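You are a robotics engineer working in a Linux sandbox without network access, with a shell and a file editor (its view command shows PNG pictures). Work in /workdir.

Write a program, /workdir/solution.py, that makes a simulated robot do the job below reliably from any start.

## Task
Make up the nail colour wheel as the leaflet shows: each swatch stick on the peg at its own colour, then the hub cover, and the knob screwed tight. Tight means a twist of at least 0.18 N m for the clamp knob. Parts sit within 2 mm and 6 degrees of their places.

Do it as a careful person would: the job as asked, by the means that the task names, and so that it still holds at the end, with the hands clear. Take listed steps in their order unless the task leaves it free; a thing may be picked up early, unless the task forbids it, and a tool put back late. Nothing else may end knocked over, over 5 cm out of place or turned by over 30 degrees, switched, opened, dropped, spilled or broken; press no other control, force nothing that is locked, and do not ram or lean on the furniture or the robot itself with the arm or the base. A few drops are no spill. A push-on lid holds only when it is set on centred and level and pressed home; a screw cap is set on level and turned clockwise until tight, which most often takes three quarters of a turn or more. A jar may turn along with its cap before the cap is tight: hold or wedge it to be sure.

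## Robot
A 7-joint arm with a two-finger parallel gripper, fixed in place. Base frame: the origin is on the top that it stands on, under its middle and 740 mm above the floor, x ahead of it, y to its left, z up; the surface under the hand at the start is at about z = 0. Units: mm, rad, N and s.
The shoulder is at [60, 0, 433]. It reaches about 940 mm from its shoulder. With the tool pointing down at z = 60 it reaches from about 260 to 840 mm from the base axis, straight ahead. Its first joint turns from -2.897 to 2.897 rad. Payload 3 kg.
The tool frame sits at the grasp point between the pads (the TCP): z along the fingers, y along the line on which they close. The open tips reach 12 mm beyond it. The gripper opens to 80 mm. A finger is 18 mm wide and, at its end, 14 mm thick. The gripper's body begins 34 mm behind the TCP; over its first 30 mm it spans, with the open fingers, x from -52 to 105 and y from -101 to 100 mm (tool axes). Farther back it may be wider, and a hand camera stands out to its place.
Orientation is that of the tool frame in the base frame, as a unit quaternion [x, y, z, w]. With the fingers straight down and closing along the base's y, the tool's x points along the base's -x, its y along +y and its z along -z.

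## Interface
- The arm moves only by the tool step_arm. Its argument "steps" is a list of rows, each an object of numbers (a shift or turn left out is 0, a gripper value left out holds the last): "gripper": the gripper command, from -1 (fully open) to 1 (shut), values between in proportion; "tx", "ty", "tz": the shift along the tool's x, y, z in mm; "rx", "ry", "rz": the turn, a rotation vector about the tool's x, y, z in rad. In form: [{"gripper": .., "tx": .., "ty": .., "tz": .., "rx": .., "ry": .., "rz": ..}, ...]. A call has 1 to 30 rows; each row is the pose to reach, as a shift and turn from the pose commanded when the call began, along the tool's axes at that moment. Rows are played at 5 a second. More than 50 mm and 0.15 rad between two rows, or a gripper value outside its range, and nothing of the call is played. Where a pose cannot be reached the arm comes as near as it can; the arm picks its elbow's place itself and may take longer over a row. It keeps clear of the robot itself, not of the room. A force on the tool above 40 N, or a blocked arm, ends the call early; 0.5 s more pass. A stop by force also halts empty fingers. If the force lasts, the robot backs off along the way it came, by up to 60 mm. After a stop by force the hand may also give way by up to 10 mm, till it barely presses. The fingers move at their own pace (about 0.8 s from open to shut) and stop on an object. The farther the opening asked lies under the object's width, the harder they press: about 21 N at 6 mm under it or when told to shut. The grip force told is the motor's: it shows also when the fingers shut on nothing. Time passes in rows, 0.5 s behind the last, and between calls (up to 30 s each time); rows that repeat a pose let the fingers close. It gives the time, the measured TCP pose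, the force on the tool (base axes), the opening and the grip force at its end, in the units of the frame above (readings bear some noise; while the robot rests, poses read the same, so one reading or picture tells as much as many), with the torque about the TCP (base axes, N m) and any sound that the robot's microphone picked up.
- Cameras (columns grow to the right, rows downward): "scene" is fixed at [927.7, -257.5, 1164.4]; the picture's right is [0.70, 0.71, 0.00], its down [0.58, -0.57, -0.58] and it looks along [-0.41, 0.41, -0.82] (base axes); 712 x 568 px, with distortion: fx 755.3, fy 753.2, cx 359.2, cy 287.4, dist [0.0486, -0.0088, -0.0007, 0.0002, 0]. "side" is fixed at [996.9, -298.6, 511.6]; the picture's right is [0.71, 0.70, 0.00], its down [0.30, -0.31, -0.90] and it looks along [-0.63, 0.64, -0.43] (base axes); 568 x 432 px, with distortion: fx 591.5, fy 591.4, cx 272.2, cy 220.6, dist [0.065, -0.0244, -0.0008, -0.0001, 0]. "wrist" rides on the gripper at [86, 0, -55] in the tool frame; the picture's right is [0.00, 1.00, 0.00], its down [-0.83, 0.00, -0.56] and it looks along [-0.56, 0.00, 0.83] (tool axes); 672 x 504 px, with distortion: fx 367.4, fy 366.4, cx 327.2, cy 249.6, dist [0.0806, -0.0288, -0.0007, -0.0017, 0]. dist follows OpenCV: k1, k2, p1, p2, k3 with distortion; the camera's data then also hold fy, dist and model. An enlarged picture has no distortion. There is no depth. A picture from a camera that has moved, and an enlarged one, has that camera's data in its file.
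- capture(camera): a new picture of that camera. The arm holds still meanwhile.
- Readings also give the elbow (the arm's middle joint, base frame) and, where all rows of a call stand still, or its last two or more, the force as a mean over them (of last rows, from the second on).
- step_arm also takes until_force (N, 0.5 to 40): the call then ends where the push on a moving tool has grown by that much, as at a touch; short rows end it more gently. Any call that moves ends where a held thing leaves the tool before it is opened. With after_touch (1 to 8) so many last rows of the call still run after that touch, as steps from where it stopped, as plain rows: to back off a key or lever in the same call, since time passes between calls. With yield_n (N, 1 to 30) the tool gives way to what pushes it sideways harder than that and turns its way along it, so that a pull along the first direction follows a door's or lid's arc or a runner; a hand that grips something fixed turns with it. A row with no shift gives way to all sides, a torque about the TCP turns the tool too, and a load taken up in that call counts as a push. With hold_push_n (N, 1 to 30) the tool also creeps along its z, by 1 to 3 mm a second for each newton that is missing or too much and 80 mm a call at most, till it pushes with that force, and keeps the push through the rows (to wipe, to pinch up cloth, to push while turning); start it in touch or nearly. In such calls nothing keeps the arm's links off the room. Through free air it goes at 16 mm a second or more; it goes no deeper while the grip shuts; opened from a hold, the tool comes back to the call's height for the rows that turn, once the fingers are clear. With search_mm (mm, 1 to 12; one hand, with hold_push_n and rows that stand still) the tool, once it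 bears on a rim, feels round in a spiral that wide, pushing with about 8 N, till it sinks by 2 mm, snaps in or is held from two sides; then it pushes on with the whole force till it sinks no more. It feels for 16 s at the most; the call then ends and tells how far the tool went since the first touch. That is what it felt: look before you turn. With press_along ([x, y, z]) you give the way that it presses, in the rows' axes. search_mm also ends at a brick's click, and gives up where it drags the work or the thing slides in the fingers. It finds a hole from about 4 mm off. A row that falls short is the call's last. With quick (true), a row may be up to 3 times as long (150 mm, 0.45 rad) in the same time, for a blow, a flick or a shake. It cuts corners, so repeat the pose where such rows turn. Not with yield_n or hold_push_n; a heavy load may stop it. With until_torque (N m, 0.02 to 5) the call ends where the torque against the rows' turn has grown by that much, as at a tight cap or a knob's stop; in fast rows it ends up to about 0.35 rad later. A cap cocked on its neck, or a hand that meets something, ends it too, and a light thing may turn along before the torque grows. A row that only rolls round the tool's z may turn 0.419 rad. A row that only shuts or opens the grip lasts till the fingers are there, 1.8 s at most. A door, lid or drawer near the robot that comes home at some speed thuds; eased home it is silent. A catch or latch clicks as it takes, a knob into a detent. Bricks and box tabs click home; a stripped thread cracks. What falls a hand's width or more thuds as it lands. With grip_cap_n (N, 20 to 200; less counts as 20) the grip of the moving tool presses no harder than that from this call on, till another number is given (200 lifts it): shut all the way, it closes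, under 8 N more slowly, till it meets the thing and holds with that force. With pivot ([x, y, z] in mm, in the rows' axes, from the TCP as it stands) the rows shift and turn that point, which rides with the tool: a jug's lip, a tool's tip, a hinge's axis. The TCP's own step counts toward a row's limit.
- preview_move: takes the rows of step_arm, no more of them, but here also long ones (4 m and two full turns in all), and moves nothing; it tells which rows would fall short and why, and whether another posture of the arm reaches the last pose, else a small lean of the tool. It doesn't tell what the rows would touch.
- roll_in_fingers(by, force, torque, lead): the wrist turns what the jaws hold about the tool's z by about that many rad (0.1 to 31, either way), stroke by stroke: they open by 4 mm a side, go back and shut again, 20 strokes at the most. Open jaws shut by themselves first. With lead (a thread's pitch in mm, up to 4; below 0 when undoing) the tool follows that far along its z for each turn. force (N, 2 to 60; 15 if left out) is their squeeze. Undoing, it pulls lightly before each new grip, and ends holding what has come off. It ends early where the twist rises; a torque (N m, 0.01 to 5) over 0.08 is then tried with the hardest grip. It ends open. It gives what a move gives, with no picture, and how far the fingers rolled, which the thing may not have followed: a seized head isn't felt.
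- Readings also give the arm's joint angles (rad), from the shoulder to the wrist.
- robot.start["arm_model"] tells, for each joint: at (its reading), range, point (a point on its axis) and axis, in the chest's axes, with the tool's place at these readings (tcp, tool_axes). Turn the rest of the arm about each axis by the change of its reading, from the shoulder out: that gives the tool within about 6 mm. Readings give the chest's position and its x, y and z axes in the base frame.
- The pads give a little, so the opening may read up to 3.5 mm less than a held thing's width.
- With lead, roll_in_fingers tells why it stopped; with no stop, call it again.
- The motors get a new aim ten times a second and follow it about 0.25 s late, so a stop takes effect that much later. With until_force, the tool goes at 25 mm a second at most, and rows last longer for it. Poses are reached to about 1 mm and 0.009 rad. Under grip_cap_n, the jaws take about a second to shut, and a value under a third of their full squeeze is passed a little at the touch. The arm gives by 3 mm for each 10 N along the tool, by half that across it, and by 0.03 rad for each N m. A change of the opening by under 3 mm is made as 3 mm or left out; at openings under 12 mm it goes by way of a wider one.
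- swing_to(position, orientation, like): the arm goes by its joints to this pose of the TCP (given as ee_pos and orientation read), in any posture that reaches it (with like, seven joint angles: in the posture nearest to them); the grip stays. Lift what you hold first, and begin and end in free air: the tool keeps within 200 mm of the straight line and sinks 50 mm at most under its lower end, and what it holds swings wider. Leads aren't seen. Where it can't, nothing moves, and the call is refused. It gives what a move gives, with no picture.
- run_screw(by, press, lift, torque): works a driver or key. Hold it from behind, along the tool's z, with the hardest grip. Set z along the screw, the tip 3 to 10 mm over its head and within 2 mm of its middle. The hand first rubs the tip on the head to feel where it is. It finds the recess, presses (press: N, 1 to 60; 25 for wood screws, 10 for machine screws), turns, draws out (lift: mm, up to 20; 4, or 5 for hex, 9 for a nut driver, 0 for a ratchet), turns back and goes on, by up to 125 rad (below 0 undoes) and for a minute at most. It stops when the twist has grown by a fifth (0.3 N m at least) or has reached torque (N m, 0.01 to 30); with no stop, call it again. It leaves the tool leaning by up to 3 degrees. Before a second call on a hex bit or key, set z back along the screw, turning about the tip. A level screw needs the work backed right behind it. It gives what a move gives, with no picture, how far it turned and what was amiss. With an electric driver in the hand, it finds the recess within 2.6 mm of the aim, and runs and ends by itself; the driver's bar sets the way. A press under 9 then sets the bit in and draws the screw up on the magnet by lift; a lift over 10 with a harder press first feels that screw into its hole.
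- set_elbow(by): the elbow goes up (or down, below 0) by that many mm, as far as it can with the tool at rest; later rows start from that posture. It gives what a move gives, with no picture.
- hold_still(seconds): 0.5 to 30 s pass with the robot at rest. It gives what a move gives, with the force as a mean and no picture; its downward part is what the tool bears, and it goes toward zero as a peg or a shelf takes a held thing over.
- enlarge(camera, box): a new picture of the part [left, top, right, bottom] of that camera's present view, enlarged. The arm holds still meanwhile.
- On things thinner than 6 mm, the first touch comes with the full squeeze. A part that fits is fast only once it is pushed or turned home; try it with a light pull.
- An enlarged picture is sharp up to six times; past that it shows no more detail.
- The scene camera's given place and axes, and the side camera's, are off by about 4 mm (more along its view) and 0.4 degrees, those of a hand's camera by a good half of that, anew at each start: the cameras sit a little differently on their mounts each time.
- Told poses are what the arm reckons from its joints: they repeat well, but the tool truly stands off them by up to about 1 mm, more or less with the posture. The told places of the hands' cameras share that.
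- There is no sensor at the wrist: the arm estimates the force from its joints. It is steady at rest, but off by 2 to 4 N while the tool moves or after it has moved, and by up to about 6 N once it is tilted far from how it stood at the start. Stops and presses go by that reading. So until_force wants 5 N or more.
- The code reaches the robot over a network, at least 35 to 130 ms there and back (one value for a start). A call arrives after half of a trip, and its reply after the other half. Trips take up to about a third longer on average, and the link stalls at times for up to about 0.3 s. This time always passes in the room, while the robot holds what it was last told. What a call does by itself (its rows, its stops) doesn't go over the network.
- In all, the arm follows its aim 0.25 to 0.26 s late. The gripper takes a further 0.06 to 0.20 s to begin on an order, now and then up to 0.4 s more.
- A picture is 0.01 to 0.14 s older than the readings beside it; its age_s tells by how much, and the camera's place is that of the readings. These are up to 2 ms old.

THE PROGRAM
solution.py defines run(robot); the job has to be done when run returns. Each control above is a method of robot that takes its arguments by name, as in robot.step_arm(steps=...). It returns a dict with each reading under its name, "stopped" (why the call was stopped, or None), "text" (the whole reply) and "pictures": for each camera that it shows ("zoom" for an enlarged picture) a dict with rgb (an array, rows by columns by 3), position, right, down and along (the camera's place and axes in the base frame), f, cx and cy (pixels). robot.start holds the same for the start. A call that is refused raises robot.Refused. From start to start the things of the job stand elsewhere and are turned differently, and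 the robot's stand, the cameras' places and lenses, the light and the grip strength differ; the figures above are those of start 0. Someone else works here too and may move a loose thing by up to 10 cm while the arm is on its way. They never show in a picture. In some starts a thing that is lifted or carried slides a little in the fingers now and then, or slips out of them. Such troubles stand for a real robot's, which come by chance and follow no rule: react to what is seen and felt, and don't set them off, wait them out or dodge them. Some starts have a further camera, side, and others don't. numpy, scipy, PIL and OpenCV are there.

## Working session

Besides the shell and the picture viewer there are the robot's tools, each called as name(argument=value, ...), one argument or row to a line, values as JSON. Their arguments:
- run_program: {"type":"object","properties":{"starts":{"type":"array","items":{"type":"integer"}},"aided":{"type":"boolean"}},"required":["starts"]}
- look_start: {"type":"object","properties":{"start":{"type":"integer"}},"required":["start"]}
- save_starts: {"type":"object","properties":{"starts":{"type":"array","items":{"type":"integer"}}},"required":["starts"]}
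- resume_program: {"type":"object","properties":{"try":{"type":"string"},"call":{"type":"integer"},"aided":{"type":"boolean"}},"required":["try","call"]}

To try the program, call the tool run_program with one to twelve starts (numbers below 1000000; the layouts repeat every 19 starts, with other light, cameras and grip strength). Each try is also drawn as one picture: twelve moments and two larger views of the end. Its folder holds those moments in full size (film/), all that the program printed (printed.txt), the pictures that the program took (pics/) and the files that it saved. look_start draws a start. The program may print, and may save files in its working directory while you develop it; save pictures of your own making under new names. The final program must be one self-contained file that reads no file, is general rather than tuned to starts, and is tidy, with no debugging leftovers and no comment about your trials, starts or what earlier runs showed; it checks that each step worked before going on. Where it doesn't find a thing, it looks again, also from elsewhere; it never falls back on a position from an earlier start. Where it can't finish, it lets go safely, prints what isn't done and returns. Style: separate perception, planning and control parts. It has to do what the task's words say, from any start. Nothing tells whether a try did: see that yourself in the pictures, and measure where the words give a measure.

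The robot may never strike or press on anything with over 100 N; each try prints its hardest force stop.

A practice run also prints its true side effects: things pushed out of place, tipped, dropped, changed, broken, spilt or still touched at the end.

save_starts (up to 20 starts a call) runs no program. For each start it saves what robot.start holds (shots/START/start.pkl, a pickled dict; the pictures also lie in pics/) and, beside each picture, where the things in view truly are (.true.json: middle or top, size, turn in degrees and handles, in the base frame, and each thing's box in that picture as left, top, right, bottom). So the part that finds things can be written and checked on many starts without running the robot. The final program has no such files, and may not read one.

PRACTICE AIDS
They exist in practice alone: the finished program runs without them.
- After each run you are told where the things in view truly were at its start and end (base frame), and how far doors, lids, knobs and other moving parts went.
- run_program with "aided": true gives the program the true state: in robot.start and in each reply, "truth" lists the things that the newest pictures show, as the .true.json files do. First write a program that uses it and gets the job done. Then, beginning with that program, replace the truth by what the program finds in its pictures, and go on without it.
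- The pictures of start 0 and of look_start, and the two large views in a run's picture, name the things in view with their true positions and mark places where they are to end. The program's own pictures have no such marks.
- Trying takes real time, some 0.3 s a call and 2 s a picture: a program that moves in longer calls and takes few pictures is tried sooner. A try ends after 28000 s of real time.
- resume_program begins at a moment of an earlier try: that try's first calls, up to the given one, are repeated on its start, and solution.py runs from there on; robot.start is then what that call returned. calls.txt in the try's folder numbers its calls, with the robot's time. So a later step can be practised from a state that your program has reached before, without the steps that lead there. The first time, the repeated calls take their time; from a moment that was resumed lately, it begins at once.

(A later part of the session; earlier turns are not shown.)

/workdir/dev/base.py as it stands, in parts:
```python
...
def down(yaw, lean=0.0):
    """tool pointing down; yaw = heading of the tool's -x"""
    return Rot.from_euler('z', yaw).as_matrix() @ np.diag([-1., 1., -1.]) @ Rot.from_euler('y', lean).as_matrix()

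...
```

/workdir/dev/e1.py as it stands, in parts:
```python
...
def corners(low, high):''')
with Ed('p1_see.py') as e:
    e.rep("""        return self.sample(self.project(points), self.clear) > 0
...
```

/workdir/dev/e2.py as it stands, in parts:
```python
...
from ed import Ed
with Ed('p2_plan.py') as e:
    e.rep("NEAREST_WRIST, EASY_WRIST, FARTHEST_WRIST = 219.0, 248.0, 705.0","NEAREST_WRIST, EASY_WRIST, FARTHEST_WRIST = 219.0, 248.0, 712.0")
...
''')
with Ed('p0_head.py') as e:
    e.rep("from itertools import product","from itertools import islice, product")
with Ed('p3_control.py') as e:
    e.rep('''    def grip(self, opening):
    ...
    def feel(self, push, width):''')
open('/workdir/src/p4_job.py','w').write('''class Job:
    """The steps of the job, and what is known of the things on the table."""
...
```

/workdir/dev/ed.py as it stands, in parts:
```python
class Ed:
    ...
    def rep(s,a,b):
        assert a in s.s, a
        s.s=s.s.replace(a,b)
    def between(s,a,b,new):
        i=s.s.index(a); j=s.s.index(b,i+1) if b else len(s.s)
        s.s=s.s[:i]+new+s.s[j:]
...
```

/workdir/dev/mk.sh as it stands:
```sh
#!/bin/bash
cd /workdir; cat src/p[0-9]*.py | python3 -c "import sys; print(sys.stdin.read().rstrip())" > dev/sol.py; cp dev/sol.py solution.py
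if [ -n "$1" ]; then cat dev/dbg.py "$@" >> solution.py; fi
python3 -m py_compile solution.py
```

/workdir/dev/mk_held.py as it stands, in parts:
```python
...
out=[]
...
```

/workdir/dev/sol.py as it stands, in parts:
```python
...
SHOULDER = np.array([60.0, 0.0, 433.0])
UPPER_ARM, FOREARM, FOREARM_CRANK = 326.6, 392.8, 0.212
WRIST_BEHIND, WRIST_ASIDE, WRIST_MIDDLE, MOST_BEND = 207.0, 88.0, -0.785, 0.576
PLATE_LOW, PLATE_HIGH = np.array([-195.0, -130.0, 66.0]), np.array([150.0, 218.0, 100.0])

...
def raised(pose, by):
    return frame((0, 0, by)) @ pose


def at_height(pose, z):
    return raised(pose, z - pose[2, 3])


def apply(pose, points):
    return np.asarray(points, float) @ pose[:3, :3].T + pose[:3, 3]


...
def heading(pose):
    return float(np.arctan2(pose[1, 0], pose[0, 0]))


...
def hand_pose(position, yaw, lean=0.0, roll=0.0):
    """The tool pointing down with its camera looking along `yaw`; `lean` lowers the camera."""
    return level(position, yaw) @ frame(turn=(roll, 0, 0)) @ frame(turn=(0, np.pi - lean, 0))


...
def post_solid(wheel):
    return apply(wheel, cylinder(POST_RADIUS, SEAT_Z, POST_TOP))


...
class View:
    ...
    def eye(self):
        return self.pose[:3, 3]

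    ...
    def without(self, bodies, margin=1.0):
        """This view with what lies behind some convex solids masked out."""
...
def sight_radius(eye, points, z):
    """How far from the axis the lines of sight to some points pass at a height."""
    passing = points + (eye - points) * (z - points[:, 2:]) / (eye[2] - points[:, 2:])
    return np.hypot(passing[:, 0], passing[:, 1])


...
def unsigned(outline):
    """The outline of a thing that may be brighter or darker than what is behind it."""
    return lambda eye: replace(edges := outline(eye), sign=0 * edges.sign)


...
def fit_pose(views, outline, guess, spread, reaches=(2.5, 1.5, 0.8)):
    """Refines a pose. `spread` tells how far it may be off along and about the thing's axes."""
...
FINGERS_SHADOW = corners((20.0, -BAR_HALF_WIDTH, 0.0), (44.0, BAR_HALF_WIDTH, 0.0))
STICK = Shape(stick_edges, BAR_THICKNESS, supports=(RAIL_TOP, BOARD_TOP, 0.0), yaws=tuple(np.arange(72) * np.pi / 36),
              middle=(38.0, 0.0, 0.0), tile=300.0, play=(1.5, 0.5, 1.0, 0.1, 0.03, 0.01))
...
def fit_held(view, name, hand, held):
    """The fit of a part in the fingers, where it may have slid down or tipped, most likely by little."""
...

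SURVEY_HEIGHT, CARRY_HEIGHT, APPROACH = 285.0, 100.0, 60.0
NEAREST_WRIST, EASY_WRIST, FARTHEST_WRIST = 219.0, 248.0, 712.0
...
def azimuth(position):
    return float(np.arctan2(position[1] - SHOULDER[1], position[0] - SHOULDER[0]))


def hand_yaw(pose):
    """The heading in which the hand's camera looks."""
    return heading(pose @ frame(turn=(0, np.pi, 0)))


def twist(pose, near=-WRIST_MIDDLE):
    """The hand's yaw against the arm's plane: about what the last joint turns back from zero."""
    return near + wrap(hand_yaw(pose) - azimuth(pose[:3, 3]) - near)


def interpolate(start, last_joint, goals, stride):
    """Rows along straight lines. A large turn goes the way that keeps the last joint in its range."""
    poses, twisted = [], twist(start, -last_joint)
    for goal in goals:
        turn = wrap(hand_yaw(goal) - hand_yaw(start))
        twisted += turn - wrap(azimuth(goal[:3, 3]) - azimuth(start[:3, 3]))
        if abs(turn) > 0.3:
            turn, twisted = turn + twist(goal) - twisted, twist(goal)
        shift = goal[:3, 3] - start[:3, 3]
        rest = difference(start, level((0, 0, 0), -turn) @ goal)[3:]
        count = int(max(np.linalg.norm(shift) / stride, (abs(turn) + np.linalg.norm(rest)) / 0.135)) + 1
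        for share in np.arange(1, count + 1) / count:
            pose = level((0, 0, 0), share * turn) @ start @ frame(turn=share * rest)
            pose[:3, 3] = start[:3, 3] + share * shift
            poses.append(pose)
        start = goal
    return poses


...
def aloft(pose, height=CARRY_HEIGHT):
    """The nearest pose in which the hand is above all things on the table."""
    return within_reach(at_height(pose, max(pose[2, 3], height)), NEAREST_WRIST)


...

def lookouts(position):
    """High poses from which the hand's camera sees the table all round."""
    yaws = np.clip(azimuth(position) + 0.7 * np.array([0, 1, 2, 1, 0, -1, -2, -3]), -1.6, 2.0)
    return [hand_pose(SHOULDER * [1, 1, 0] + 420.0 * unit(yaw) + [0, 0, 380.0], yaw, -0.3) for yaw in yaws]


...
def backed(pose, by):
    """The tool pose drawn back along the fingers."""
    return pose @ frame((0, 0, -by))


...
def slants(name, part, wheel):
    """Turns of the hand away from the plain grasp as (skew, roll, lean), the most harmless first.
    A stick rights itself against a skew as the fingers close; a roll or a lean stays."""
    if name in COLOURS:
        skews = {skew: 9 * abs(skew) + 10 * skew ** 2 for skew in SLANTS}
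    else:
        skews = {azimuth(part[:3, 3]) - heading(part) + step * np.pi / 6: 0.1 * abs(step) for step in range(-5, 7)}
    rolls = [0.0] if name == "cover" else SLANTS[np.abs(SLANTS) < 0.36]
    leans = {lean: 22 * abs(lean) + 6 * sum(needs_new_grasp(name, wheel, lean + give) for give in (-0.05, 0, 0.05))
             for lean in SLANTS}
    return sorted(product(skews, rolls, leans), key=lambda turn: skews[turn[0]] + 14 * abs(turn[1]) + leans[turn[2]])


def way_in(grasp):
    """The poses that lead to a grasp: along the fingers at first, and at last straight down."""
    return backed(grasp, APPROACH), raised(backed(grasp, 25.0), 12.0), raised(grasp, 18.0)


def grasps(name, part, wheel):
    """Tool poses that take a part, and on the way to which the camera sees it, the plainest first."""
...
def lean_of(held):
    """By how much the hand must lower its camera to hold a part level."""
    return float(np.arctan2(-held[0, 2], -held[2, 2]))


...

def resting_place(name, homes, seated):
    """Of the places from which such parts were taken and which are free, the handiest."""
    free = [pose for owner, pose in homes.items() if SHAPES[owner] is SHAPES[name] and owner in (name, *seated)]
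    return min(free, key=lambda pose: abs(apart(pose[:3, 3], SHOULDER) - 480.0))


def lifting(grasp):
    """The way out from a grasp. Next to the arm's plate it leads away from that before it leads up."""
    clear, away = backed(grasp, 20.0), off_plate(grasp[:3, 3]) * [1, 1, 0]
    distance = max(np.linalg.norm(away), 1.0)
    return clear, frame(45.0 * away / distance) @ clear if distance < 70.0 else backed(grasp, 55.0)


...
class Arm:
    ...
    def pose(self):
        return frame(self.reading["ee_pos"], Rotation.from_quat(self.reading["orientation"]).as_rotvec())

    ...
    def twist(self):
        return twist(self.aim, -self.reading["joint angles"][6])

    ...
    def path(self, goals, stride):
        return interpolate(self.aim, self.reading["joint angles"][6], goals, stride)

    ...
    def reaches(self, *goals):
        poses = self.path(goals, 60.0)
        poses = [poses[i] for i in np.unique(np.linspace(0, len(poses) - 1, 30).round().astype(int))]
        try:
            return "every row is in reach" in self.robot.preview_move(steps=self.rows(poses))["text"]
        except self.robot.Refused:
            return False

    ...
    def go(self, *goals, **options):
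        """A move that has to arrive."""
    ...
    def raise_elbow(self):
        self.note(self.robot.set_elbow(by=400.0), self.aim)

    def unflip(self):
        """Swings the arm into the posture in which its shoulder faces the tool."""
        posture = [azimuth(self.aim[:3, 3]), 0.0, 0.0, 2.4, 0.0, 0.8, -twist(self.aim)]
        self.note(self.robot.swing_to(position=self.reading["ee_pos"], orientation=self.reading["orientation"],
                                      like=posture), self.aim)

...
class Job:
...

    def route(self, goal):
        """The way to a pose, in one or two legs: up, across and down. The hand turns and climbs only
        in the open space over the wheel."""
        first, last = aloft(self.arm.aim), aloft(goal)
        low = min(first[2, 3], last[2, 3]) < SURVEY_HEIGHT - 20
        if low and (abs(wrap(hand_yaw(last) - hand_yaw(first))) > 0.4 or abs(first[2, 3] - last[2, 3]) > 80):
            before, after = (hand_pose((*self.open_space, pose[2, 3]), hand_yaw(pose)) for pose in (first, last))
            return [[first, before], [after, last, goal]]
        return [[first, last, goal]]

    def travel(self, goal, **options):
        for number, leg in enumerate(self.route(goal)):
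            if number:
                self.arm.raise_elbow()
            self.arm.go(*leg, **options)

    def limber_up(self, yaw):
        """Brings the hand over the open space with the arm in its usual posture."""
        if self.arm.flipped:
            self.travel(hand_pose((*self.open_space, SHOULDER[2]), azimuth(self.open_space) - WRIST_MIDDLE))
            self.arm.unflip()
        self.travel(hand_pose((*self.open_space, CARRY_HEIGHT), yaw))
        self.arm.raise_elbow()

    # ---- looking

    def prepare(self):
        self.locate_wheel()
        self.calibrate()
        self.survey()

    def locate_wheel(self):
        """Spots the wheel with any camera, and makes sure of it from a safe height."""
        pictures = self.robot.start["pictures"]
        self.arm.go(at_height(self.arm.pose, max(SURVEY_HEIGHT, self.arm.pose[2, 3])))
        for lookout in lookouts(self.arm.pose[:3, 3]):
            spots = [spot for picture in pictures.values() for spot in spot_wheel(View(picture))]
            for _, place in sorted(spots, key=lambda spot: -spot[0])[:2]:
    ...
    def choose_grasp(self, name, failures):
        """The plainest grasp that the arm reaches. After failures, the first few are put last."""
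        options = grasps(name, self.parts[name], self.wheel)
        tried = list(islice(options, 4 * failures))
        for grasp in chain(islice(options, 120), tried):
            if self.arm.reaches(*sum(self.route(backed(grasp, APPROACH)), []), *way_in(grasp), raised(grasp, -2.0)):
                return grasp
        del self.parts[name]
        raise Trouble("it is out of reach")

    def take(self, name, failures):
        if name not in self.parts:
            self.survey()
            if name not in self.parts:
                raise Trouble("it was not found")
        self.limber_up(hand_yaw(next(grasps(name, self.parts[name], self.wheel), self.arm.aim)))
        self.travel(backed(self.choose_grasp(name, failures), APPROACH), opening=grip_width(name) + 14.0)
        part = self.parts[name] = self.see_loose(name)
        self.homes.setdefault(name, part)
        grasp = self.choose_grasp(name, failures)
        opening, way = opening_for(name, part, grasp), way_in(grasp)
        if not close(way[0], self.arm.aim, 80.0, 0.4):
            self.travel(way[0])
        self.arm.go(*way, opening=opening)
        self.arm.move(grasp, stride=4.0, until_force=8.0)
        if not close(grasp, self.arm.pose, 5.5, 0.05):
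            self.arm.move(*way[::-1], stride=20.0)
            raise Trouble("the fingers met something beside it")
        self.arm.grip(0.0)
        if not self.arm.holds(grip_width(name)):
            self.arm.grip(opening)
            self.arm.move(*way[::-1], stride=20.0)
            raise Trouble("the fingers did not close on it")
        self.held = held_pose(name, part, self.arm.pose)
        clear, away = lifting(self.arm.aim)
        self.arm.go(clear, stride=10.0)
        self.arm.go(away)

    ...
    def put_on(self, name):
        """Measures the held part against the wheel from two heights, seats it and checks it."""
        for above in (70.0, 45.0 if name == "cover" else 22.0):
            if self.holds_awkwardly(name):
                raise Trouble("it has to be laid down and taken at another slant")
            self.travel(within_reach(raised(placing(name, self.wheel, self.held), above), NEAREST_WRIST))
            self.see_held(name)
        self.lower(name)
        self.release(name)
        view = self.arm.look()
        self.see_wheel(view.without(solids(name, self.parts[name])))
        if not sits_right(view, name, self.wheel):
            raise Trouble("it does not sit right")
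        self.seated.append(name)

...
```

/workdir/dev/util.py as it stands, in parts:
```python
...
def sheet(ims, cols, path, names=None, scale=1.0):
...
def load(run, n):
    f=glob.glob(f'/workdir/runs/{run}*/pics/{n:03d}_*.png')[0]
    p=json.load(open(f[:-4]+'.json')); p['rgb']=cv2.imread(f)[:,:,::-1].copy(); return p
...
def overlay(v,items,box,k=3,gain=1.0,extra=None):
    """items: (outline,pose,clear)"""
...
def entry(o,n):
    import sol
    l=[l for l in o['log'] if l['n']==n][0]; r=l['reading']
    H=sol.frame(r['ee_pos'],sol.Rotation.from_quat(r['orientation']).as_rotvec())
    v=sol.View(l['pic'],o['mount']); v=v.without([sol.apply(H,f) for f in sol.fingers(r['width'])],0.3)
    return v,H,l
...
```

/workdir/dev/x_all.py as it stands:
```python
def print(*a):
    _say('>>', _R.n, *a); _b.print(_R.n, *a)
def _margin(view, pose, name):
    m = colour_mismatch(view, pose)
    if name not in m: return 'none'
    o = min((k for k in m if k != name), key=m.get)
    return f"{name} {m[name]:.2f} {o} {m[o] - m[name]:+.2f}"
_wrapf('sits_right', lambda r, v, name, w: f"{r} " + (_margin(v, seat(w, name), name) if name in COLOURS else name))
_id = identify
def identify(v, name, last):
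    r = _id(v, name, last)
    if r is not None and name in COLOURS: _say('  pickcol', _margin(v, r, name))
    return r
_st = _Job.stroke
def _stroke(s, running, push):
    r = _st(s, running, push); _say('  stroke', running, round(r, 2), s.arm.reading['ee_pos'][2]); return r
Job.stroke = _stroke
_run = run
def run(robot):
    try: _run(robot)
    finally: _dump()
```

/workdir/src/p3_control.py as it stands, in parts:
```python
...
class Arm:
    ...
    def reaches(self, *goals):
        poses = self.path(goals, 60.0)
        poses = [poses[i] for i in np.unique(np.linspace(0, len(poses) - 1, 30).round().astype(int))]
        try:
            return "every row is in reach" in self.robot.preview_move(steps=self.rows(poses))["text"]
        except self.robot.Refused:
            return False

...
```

resume_program(
  try="033_start27",
  call=371,
  aided=true,
)

```text
start 27: the program ran to its end; ended at 573 s after 10 calls; force stops 1, the hardest at 40 N; side effects: wheel cover is still touched; picture: runs/034_start27/film.png
truly, at the start (base frame, mm): colour wheel base middle [430.0, 320.0, 30.0], turned 23.0 degrees; swatch stick middle [223.0, 211.0, 34.0], turned 178.0 degrees; swatch stick middle [636.0, 302.0, 34.0], turned -11.0 degrees; swatch stick middle [226.0, 325.0, 34.0], turned 178.0 degrees; swatch stick middle [222.0, 173.0, 34.0], turned 178.0 degrees; swatch stick middle [651.0, 376.0, 34.0], turned -11.0 degrees; swatch stick middle [621.0, 227.0, 34.0], turned -11.0 degrees; swatch stick middle [225.0, 287.0, 34.0], turned 178.0 degrees; swatch stick middle [613.0, 190.0, 34.0], turned -11.0 degrees; swatch stick middle [227.0, 363.0, 34.0], turned 178.0 degrees; swatch stick middle [643.0, 339.0, 34.0], turned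 -11.0 degrees; swatch stick middle [224.0, 249.0, 34.0], turned 178.0 degrees; swatch stick middle [628.0, 265.0, 34.0], turned -11.0 degrees; hub cover middle [109.0, 272.0, 31.0], turned 178.0 degrees; clamp knob middle [741.0, 241.0, 31.0], turned 169.0 degrees; colour wheel leaflet middle [517.0, 576.0, 133.0], turned 1.0 degrees
truly, at the end (base frame, mm): colour wheel base middle [430.0, 320.0, 30.0], turned 23.0 degrees; swatch stick middle [402.0, 384.0, 24.0], turned 113.0 degrees; swatch stick middle [438.0, 389.0, 24.0], turned 83.0 degrees; swatch stick middle [471.0, 375.0, 24.0], turned 53.0 degrees; swatch stick middle [494.0, 348.0, 24.0], turned 24.0 degrees; swatch stick middle [499.0, 312.0, 24.0], turned -7.0 degrees; swatch stick middle [486.0, 278.0, 24.0], turned -37.0 degrees; swatch stick middle [458.0, 255.0, 24.0], turned -67.0 degrees; swatch stick middle [422.0, 250.0, 24.0], turned -97.0 degrees; swatch stick middle [388.0, 263.0, 24.0], turned -127.0 degrees; swatch stick middle [366.0, 292.0, 24.0], turned -156.0 degrees; swatch stick middle [360.0, 327.0, 24.0], turned 173.0 degrees; swatch stick middle [374.0, 361.0, 24.0], turned 143.0 degrees; hub cover middle [108.0, 320.0, 71.0], turned 179.0 degrees; clamp knob middle [741.0, 241.0, 31.0], turned 169.0 degrees; colour wheel parts board middle [171.0, 270.0, 16.0], turned -2.0 degrees
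371 joints [2.082, 0.59, -0.36, 2.649, 1.018, 0.201, 1.963] [107.9, 320.0, 62.1] [-32.0, 223.0, 653.0]
371 up every row is in reach
371 up60 would fall short: row 3, 4, 5, 6 (row 3: the arm would meet the robot's body; short by 9.0 mm and 0.0 rad; another posture of the arm reaches the last pose)
371 out would fall short: row 5 (row 5: the arm would meet the robot's body; short by 7.0 mm and 0.0 rad; another posture of the arm reaches the last pose)
371 outx every row is in reach
371 outup would fall short: row 3, 4, 5 (row 3: the arm would meet the robot's body; short by 7.0 mm and 0.0 rad; another posture of the arm reaches the last pose)
371 inx would fall short: row 3, 4, 5 (row 3: the arm would meet the robot's body; short by 4.0 mm and 0.0 rad; another posture of the arm reaches the last pose)
371 time_s: 571.9
ee_pos: [107.6, 320.4, 82.2]
orientation: [0.572, 0.816, -0.05, 0.07]
force: [-0.9, -0.5, -0.6]
ft_torque: [0.15, 0.03, 0.02]
width: 26.2
grasp_force: 39.1
joint angles: [2.14, 0.515, -0.435, 2.697, 0.902, 0.229, 2.056]
elbow: [-30.0, 204.9, 671.0]
joints allow a turn about the tool's z of: [0.0, -6.283]
chest position: [-0.0, -0.1, 433.1]
chest axes: [[1.0, 0.0, 0.0], [0.0, 1.0, 0.0], [0.0, 0.0, 1.0]]
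stops so far: 1, the hardest at 40 N
371 time_s: 572.8
ee_pos: [107.9, 320.4, 82.0]
orientation: [0.572, 0.816, -0.05, 0.071]
force: [-1.1, -0.5, -0.6]
ft_torque: [0.14, 0.02, -0.01]
width: 26.2
grasp_force: 39.2
joint angles: [2.138, 0.515, -0.435, 2.697, 0.902, 0.229, 2.056]
elbow: [-30.0, 204.9, 671.0]
out of reach, approached as far as the arm can: row 1
chest position: [-0.0, -0.1, 433.1]
chest axes: [[1.0, 0.0, 0.0], [0.0, 1.0, 0.0], [0.0, 0.0, 1.0]]
stops so far: 1, the hardest at 40 N
371 up would fall short: row 1, 2, 3, 4, 5, 6, 7 (row 1: the arm would meet the robot's body; short by 6.0 mm and 0.0 rad; another posture of the arm reaches the last pose)
```

```bash
cd /workdir && dev/mk.sh dev/x_all.py && cat > dev/t_g.py <<'EOF'
import sys; sys.path.insert(0,'dev')
from sol import *; from util import *
ims=[]
for run in ('033_start44','033_start47'):
    o=pickle.load(open(f'runs/{run}/out.pkl','rb'))
    v,H,l=entry(o,129); held=l['held']; v=v.without([post_solid(l['wheel'])])
    f=fit_held(v,'green',H,held); out=unsigned(stick_edges)
    vm=v.without([apply(H@held,FINGERS_SHADOW)],0.3)
    s=fit_pose([vm],out,H@held,STICK.play,(1.5,1.0,0.6))
    print(run,'best',p6(f.pose,H@held),round(f.evidence,2),round(f.quality,2),f.support,'\n  stayed',p6(s.pose,H@held),round(s.evidence,2),round(s.quality,2),s.support)
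    ims+=[overlay(v,[(out,f.pose,vm)],(230,130,430,504),2,1.4),overlay(v,[(out,s.pose,vm)],(230,130,430,504),2,1.4)]
sheet(ims,4,'dev/a.png')
EOF
python3 dev/t_g.py; cat dev/t_held.py dev/mk_held.py
```

```text
033_start44 best [-0.73 -0.21  0.95] [-0.09 -6.17 -0.14] 5.73 0.8 {'hole': 0.3333333333333333, 'nail': 0.8888888888888888, 'root': 1.0, 'side': 1.0} 
  stayed [-0.41 -0.05 -0.21] [ 0.25 -0.13 -0.1 ] 4.48 1.0 {'nail': 1.0, 'root': 1.0}
033_start47 best [0.02 0.11 0.87] [-1.22 -5.61 -0.04] 4.71 0.8 {'hole': 0.6666666666666666, 'nail': 0.7777777777777778, 'root': 0.8, 'side': 1.0} 
  stayed [0.17 0.07 0.18] [0.47 0.6  0.12] 3.93 1.0 {'nail': 1.0, 'root': 1.0}
import sys,pickle,inspect; sys.path.insert(0,'dev')
import os; os.environ['OMP_NUM_THREADS']='1'; os.environ['OPENBLAS_NUM_THREADS']='1'
from sol import *; from util import *
import sol
from multiprocessing import Pool
cv2.setNumThreads(1)
D=pickle.load(open('dev/held.pkl','rb'))
IDX=sorted(set([32,57,61,62,69,70,211,212,239,273,294,315,341,373,390,405,406,485,486,507,508,557,558,559,611,614,616,617,620,621,624,625,626,627,632,633,636,637,642,643,671,682,683,686,687,712,721,722,771,772,789]+list(range(0,len(D),8)))) if len(sys.argv)<2 else range(len(D))
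def view(d):
    v=View(d['pic'],d['mount']).without([apply(d['H'],f) for f in fingers(d['width'])],0.3)
    return v.without([post_solid(d['wheel'])])
def one(i):
    d=D[i]; a=d['name'] if 'name' in inspect.signature(fit_held).parameters else SHAPES[d['name']]
    f=fit_held(view(d),a,d['H'],d['held0'])
    mid={'cover':(0,0,-COVER_HEIGHT/2),'knob':(0,0,-KNOB_HEIGHT/2)}.get(d['name'],(38.6,0,-0.5))
    return i,np.degrees(tilt(f.pose)),apply(f.pose,mid)-d['truth']['centre'],f.quality,difference(d['H']@d['held0'],f.pose),np.degrees(tilt(d['H']@d['held0']))
if __name__=='__main__':
    with Pool(os.cpu_count()) as p: R=p.map(one,IDX)
    bad=0
    for i,t,e,q,df,t0 in R:
        d=D[i]
        if abs(t-d['truth']['tilt'])>3 or np.abs(e).max()>2.2 or q<0.62:
            bad+=1; print(i,d['run'],d['n'],d['name'],'lean',round(np.degrees(lean_of(d['held0']))),'tilt',round(t,1),'true',d['truth']['tilt'],'stay',round(t0,1),e.round(1),round(q,2),df[:3].round(1),np.degrees(df[3:]).round(1))
    print(bad,len(R))
    print('true tips', sorted([abs(D[i]['truth']['tilt']-round(t0)) for i,t,e,q,df,t0 in R])[-40:])
import sys,pickle,glob,re; sys.path.insert(0,'dev')
from sol import *; from util import *
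out=[]
for f in sorted(glob.glob('runs/0[12]*/out.pkl')):
    o=pickle.load(open(f,'rb')); run=f.split('/')[1]
    if int(run[:3])<17 or 'mount' not in o: continue
    txt=open(f[:-7]+'log.txt').read()
    ns={int(m) for m in re.findall(r'^ +(\d+) fit_held',txt,re.M)}
    last=None
    for l in o['log']:
        if l['n'] not in ns or l['held'] is None or not l['truth']: continue
        r=l['reading']; H=frame(r['ee_pos'],Rotation.from_quat(r['orientation']).as_rotvec())
        c=[t for t in l['truth'] if 'centre' in t and np.linalg.norm(np.array(t['centre'])-H[:3,3])<30 and t['name'] in('swatch stick','hub cover','clamp knob')]
        if not c: continue
        t=min(c,key=lambda t:np.linalg.norm(np.array(t['centre'])-H[:3,3]))
        name={'hub cover':'cover','clamp knob':'knob'}.get(t['name'])
        if name is None:
            name=min(COLOURS,key=lambda n:abs(wrap(heading(seat(l['wheel'],n))-np.radians(t['yaw']))))
        first=last is None or l['n']-last[0]>3
        out.append(dict(run=run,n=l['n'],pic=l['pic'],mount=o['mount'],H=H,width=r['width'],wheel=l['wheel'],held=l['held'],held0=l['held'] if first else last[1],first=first,truth=t,name=name))
        last=(l['n'],out[-1]['held0'])
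pickle.dump(out,open('dev/held.pkl','wb')); print(len(out))
```

View /workdir/dev/a.png

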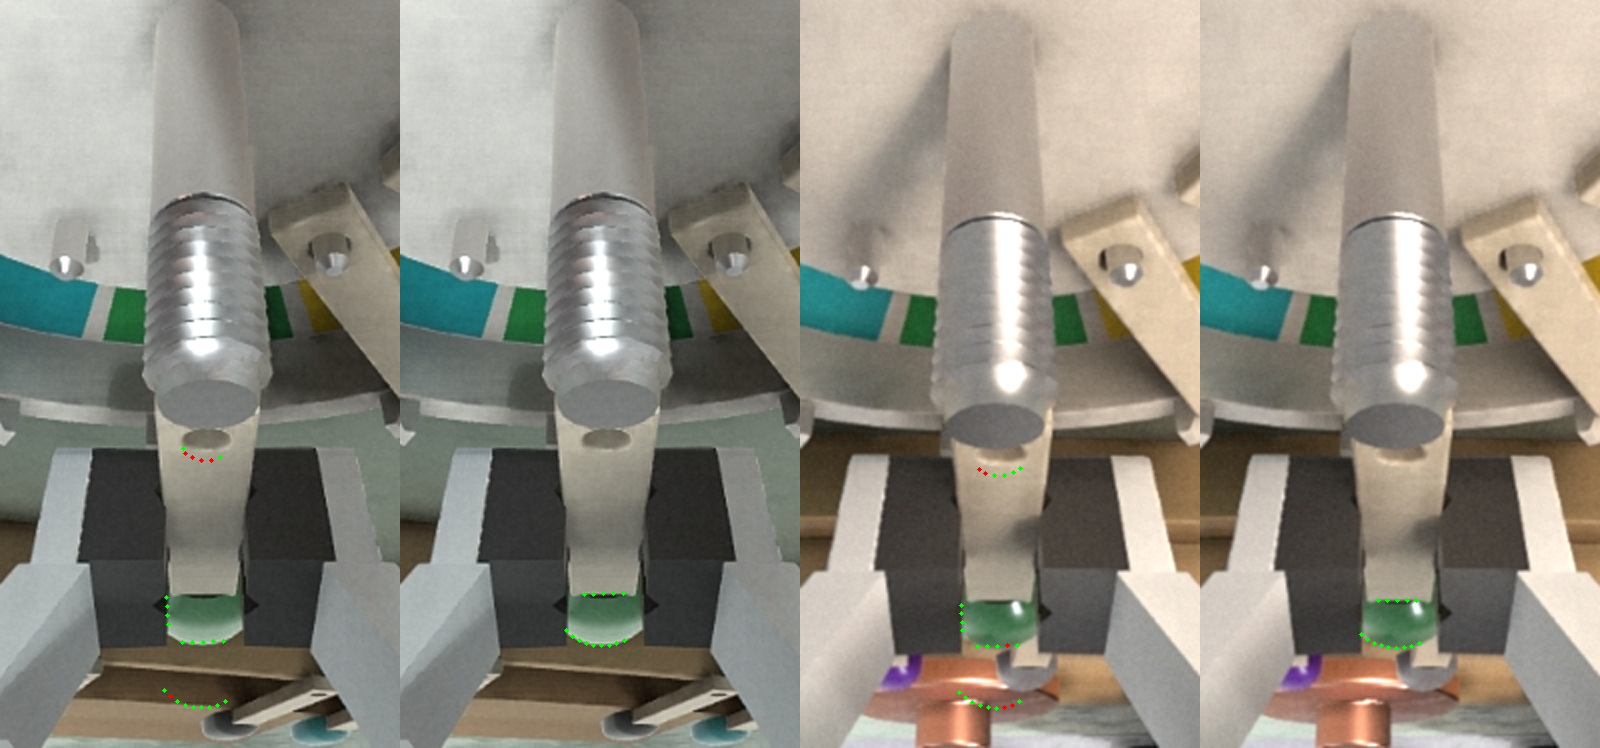

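```bash
cd /workdir && cp -r src src_033 && python3 - <<'EOF'
import sys; sys.path.insert(0,'dev')
from ed import Ed
with Ed('p0_head.py') as e:
    e.rep("WRIST_BEHIND, WRIST_ASIDE, WRIST_MIDDLE, MOST_BEND = 207.0, 88.0, -0.785, 0.576",
          "WRIST_BEHIND, WRIST_ASIDE, WRIST_MIDDLE, MOST_BEND = 207.0, 88.0, -0.785, 0.576\nLEAST_TWIST, MOST_TWIST = -1.95, 3.5")
with Ed('p2_plan.py') as e:
    e.rep("SURVEY_HEIGHT, CARRY_HEIGHT, APPROACH = 285.0, 100.0, 60.0",
          "SURVEY_HEIGHT, CARRY_HEIGHT, LOWEST_CROSSING, APPROACH, SMALL_TURN = 285.0, 100.0, 70.0, 60.0, 0.4")
    e.rep("        if abs(turn) > 0.3:", "        if abs(turn) > SMALL_TURN:")
    e.rep('''def lookouts(position):''', '''def moved_over(place, pose, twisted):
    """The upright hand over a place, as high as a pose with this twist, and with its yaw as far as the
    last joint's range allows."""
    twisted += azimuth(pose[:3, 3]) - azimuth(place)
    return hand_pose((*place, pose[2, 3]), azimuth(place) + np.clip(twisted, LEAST_TWIST, MOST_TWIST))


def lookouts(position):''')
    e.rep('''        skews = {azimuth(part[:3, 3]) - heading(part) + step * np.pi / 6: 0.1 * abs(step) for step in range(-5, 7)}''',
          '''        skews = {azimuth(part[:3, 3]) - heading(part) + twisted: 0.2 * abs(twisted)
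                 for twisted in np.linspace(LEAST_TWIST + 0.1, MOST_TWIST - 0.1, 21)}''')
    e.rep('''def resting_place(name, homes, seated):''', '''def hovers(name, held):
    """The heights over its seat at which a held part is measured. A lowered camera has to see past the post."""
    return 70.0, 45.0 if name == "cover" else 22.0 + 50.0 * max(lean_of(held), 0.0)


def resting_place(name, homes, seated):''')
with Ed('p4_job.py') as e:
    e.between('''    def route(self, goal):''', '''    # ---- looking''', '''    def route(self, goal):
        """The way to a pose, in one or two legs: up, across and down. The hand makes its large turns and
        climbs in the open space over the wheel."""
        first, last = aloft(self.arm.aim), aloft(goal)
        low = min(first[2, 3], last[2, 3]) < SURVEY_HEIGHT - 20
        turn = twist(last) + azimuth(last[:3, 3]) - self.arm.twist - azimuth(first[:3, 3])
        if low and (abs(turn) > SMALL_TURN or abs(first[2, 3] - last[2, 3]) > 80):
            return [[first, moved_over(self.open_space, first, self.arm.twist)],
                    [moved_over(self.open_space, last, twist(last)), last, goal]]
        return [[first, last, goal]]

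    def follow(self, legs, **options):
        for number, leg in enumerate(legs):
            if number:
                self.arm.raise_elbow()
            self.arm.go(*leg, **options)

    def travel(self, goal, **options):
        """Goes to a pose. If the arm's posture bars the way, it sets out anew from the open space."""
        try:
            self.follow(self.route(goal), **options)
        except Trouble:
            if self.arm.reading["stopped"] or self.arm.pose[2, 3] < LOWEST_CROSSING:
                raise
            self.arm.go(moved_over(self.open_space, aloft(self.arm.aim), self.arm.twist))
            self.arm.raise_elbow()
            self.follow(self.route(goal), **options)

    def limber_up(self, goal):
        """Brings the hand over the open space, turned for a goal, with the arm in its usual posture."""
        if self.arm.flipped:
            self.travel(hand_pose((*self.open_space, SHOULDER[2]), azimuth(self.open_space) - WRIST_MIDDLE))
            self.arm.unflip()
        self.travel(moved_over(self.open_space, at_height(goal, CARRY_HEIGHT), twist(goal)))
        self.arm.raise_elbow()

''')
    e.rep('''        """The plainest grasp that the arm reaches. After failures, the first few are put last."""''',
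          '''        """The plainest grasp that the arm can get to and away from. After failures, the first few are put last."""''')
    e.rep('''            if self.arm.reaches(*sum(self.route(backed(grasp, APPROACH)), []), *way_in(grasp), raised(grasp, -2.0)):
                return grasp''', '''            way_there, (clear, away) = sum(self.route(backed(grasp, APPROACH)), []), lifting(grasp)
            if self.arm.reaches(*way_there, *way_in(grasp), raised(grasp, -2.0), clear, away, aloft(away)):
                return grasp''')
    e.rep('''        self.limber_up(hand_yaw(next(grasps(name, self.parts[name], self.wheel), self.arm.aim)))''',
          '''        self.limber_up(next(grasps(name, self.parts[name], self.wheel), self.arm.aim))''')
    e.rep('''        for above in (70.0, 45.0 if name == "cover" else 22.0):''', '''        for above in hovers(name, self.held):''')
with Ed('p1_see.py') as e:
    e.rep('''    passing = points + (eye - points) * (z - points[:, 2:]) / (eye[2] - points[:, 2:])
    return np.hypot(passing[:, 0], passing[:, 1])''', '''    passing = points + (eye - points) * (z - points[:, 2:]) / (eye[2] - points[:, 2:])
    return np.hypot(passing[:, 0], passing[:, 1])''')
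EOF
cat dev/ed.py; dev/mk.sh dev/x_all.py; sed -n '/def route/,/---- looking/p' dev/sol.py | head -60; cat dev/t_room.py dev/t_pert.py
```

```text
class Ed:
    def __init__(s,p): s.p='/workdir/src/'+p; s.s=open(s.p).read()
    def __enter__(s): return s
    def __exit__(s,t,*a):
        if t is None: open(s.p,'w').write(s.s)
    def rep(s,a,b):
        assert a in s.s, a
        s.s=s.s.replace(a,b)
    def between(s,a,b,new):
        i=s.s.index(a); j=s.s.index(b,i+1) if b else len(s.s)
        s.s=s.s[:i]+new+s.s[j:]
    def add(s,t): s.s=s.s.rstrip()+'\n\n\n'+t.strip('\n')+'\n\n\n'
    def route(self, goal):
        """The way to a pose, in one or two legs: up, across and down. The hand makes its large turns and
        climbs in the open space over the wheel."""
        first, last = aloft(self.arm.aim), aloft(goal)
        low = min(first[2, 3], last[2, 3]) < SURVEY_HEIGHT - 20
        turn = twist(last) + azimuth(last[:3, 3]) - self.arm.twist - azimuth(first[:3, 3])
        if low and (abs(turn) > SMALL_TURN or abs(first[2, 3] - last[2, 3]) > 80):
            return [[first, moved_over(self.open_space, first, self.arm.twist)],
                    [moved_over(self.open_space, last, twist(last)), last, goal]]
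        return [[first, last, goal]]

    def follow(self, legs, **options):
        for number, leg in enumerate(legs):
            if number:
                self.arm.raise_elbow()
            self.arm.go(*leg, **options)

    def travel(self, goal, **options):
        """Goes to a pose. If the arm's posture bars the way, it sets out anew from the open space."""
        try:
            self.follow(self.route(goal), **options)
        except Trouble:
            if self.arm.reading["stopped"] or self.arm.pose[2, 3] < LOWEST_CROSSING:
                raise
            self.arm.go(moved_over(self.open_space, aloft(self.arm.aim), self.arm.twist))
            self.arm.raise_elbow()
            self.follow(self.route(goal), **options)

    def limber_up(self, goal):
        """Brings the hand over the open space, turned for a goal, with the arm in its usual posture."""
        if self.arm.flipped:
            self.travel(hand_pose((*self.open_space, SHOULDER[2]), azimuth(self.open_space) - WRIST_MIDDLE))
            self.arm.unflip()
        self.travel(moved_over(self.open_space, at_height(goal, CARRY_HEIGHT), twist(goal)))
        self.arm.raise_elbow()

    # ---- looking
import pickle,numpy as np,sys,time
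sys.path.insert(0,'/workdir/dev')
from sol import *
np.set_printoptions(suppress=True,linewidth=200)
L=pickle.load(open('/workdir/dev/layouts.pkl','rb'))
for lay in L:
    s=[]; W=level((*L[lay][0][1][:2],0),np.radians(L[lay][0][2]+90))
    for name,(_,c,y) in zip(SHAPES,L[lay][1:]):
        part=level((c[0],c[1],35),np.radians(y))@frame((-38.6,0,0)) if name in COLOURS else level((c[0],c[1],40.8 if name=='cover' else 39.7))
        t=time.time(); g=next(grasps(name,part,W),None); t=time.time()-t
        if g is None: s.append(name+' NONE'); continue
        ax=g[:3,1]; roll=np.degrees(np.arcsin(ax[2])); lean=np.degrees(lean_of(inverse(g)@part)); skew=np.degrees(wrap(np.arctan2(ax[1],ax[0])-np.pi/2-(heading(part) if name in COLOURS else azimuth(c))))
        if abs(roll)+abs(lean)+abs(skew)>1: s.append(f"{name} s{skew:.0f} r{roll:.0f} l{lean:.0f} z{g[2,3]:.1f} o{opening_for(name,part,g):.0f} {t:.1f}s"+' REGRASP'*needs_new_grasp(name,W,np.radians(lean)))
    print(lay,' | '.join(s))
import pickle,numpy as np,sys,time
sys.path.insert(0,'/workdir/dev')
from sol import *
L=pickle.load(open('/workdir/dev/layouts.pkl','rb'))
rng=np.random.default_rng(0)
A=float(sys.argv[1])
for lay in L:
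    s=[]; W=level((*L[lay][0][1][:2],0),np.radians(L[lay][0][2]+90))
    for name,(_,c,y) in zip(SHAPES,L[lay][1:]):
        part=level((c[0],c[1],35),np.radians(y))@frame((-38.6,0,0)) if name in COLOURS else level((c[0],c[1],40.8 if name=='cover' else 39.7))
        if np.linalg.norm(off_plate(np.array([c[0],c[1],80.])))>110: continue
        none=0; steep=0
        for k in range(16):
            p=frame((A*np.cos(k*np.pi/8),A*np.sin(k*np.pi/8),rng.uniform(-1,1)))@part@level((0,0,0),rng.uniform(-.02,.02))
            g=next(grasps(name,p,W),None)
            if g is None: none+=1
            elif needs_new_grasp(name,W,lean_of(inverse(g)@p)): steep+=1
        if none or steep: s.append(f"{name} none {none} steep {steep}")
    if s: print(lay,' | '.join(s))
```

```bash
cd /workdir && python3 - <<'EOF'
import sys; sys.path.insert(0,'dev')
from ed import Ed
with Ed('p3_control.py') as e:
    e.rep('''        poses = self.path(goals, 60.0)
        poses = [poses[i] for i in np.unique(np.linspace(0, len(poses) - 1, 30).round().astype(int))]
''', '''        """Whether the arm can go through these poses. Of a long way, the beginning is checked more coarsely."""
        poses = self.path(goals, 60.0)
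        poses = poses[:-15:len(poses) // 15 + 1] + poses[-15:]
''')
EOF
dev/mk.sh dev/x_all.py; python3 dev/t_room.py; time python3 dev/t_pert.py 4
```

```text
0 cover s-1 r-0 l-15 z42.3 o38 0.0s
1 blue s25 r-15 l0 z40.3 o31 0.2s | pink s25 r-15 l-25 z42.9 o31 0.7s REGRASP | brown s0 r0 l5 z39.0 o20 0.0s | white s5 r-0 l0 z39.0 o22 0.0s
2 red s5 r-0 l0 z39.0 o22 0.0s | cover s-1 r-0 l-15 z42.3 o38 0.0s
3 cover s44 r-0 l-0 z40.5 o38 0.0s
4 cover s150 r0 l-0 z40.5 o38 0.0s
5 cover s-1 r-0 l-15 z42.3 o38 0.0s | knob s59 r-15 l-0 z41.7 o42 0.0s
6 red s10 r-0 l5 z39.0 o23 0.0s | green s0 r0 l15 z38.8 o20 0.1s | cover s165 r0 l-0 z40.5 o38 0.0s
7 cover s165 r0 l-0 z40.5 o38 0.0s
8 cover s150 r0 l10 z41.8 o38 0.0s
9 red s15 r-0 l0 z39.0 o25 0.0s | green s5 r-0 l15 z38.8 o22 0.1s | cover s-16 r-0 l-15 z42.3 o38 0.0s
10 cover s135 r0 l-0 z40.5 o38 0.0s | knob s44 r-5 l0 z37.2 o42 0.0s
11 cover s-1 r-0 l-20 z42.8 o38 0.0s
12 cover s150 r0 l5 z41.1 o38 0.0s
13 cover s150 r0 l-0 z40.5 o38 0.0s
14 cover s-1 r-0 l-20 z42.8 o38 0.0s
15 cover s-1 r-0 l-15 z42.3 o38 0.0s | knob s74 r-5 l-0 z37.2 o42 0.0s
16 cover s-1 r-0 l-15 z42.3 o38 0.0s | knob s29 r-5 l0 z37.2 o42 0.0s
17 cover s-1 r-0 l-15 z42.3 o38 0.0s
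18 cover s29 r-0 l-0 z40.5 o38 0.0s | knob s-46 r5 l0 z37.2 o42 0.0s
1 pink none 0 steep 16
real	0m26.911s
user	0m27.077s
sys	0m0.032s
```

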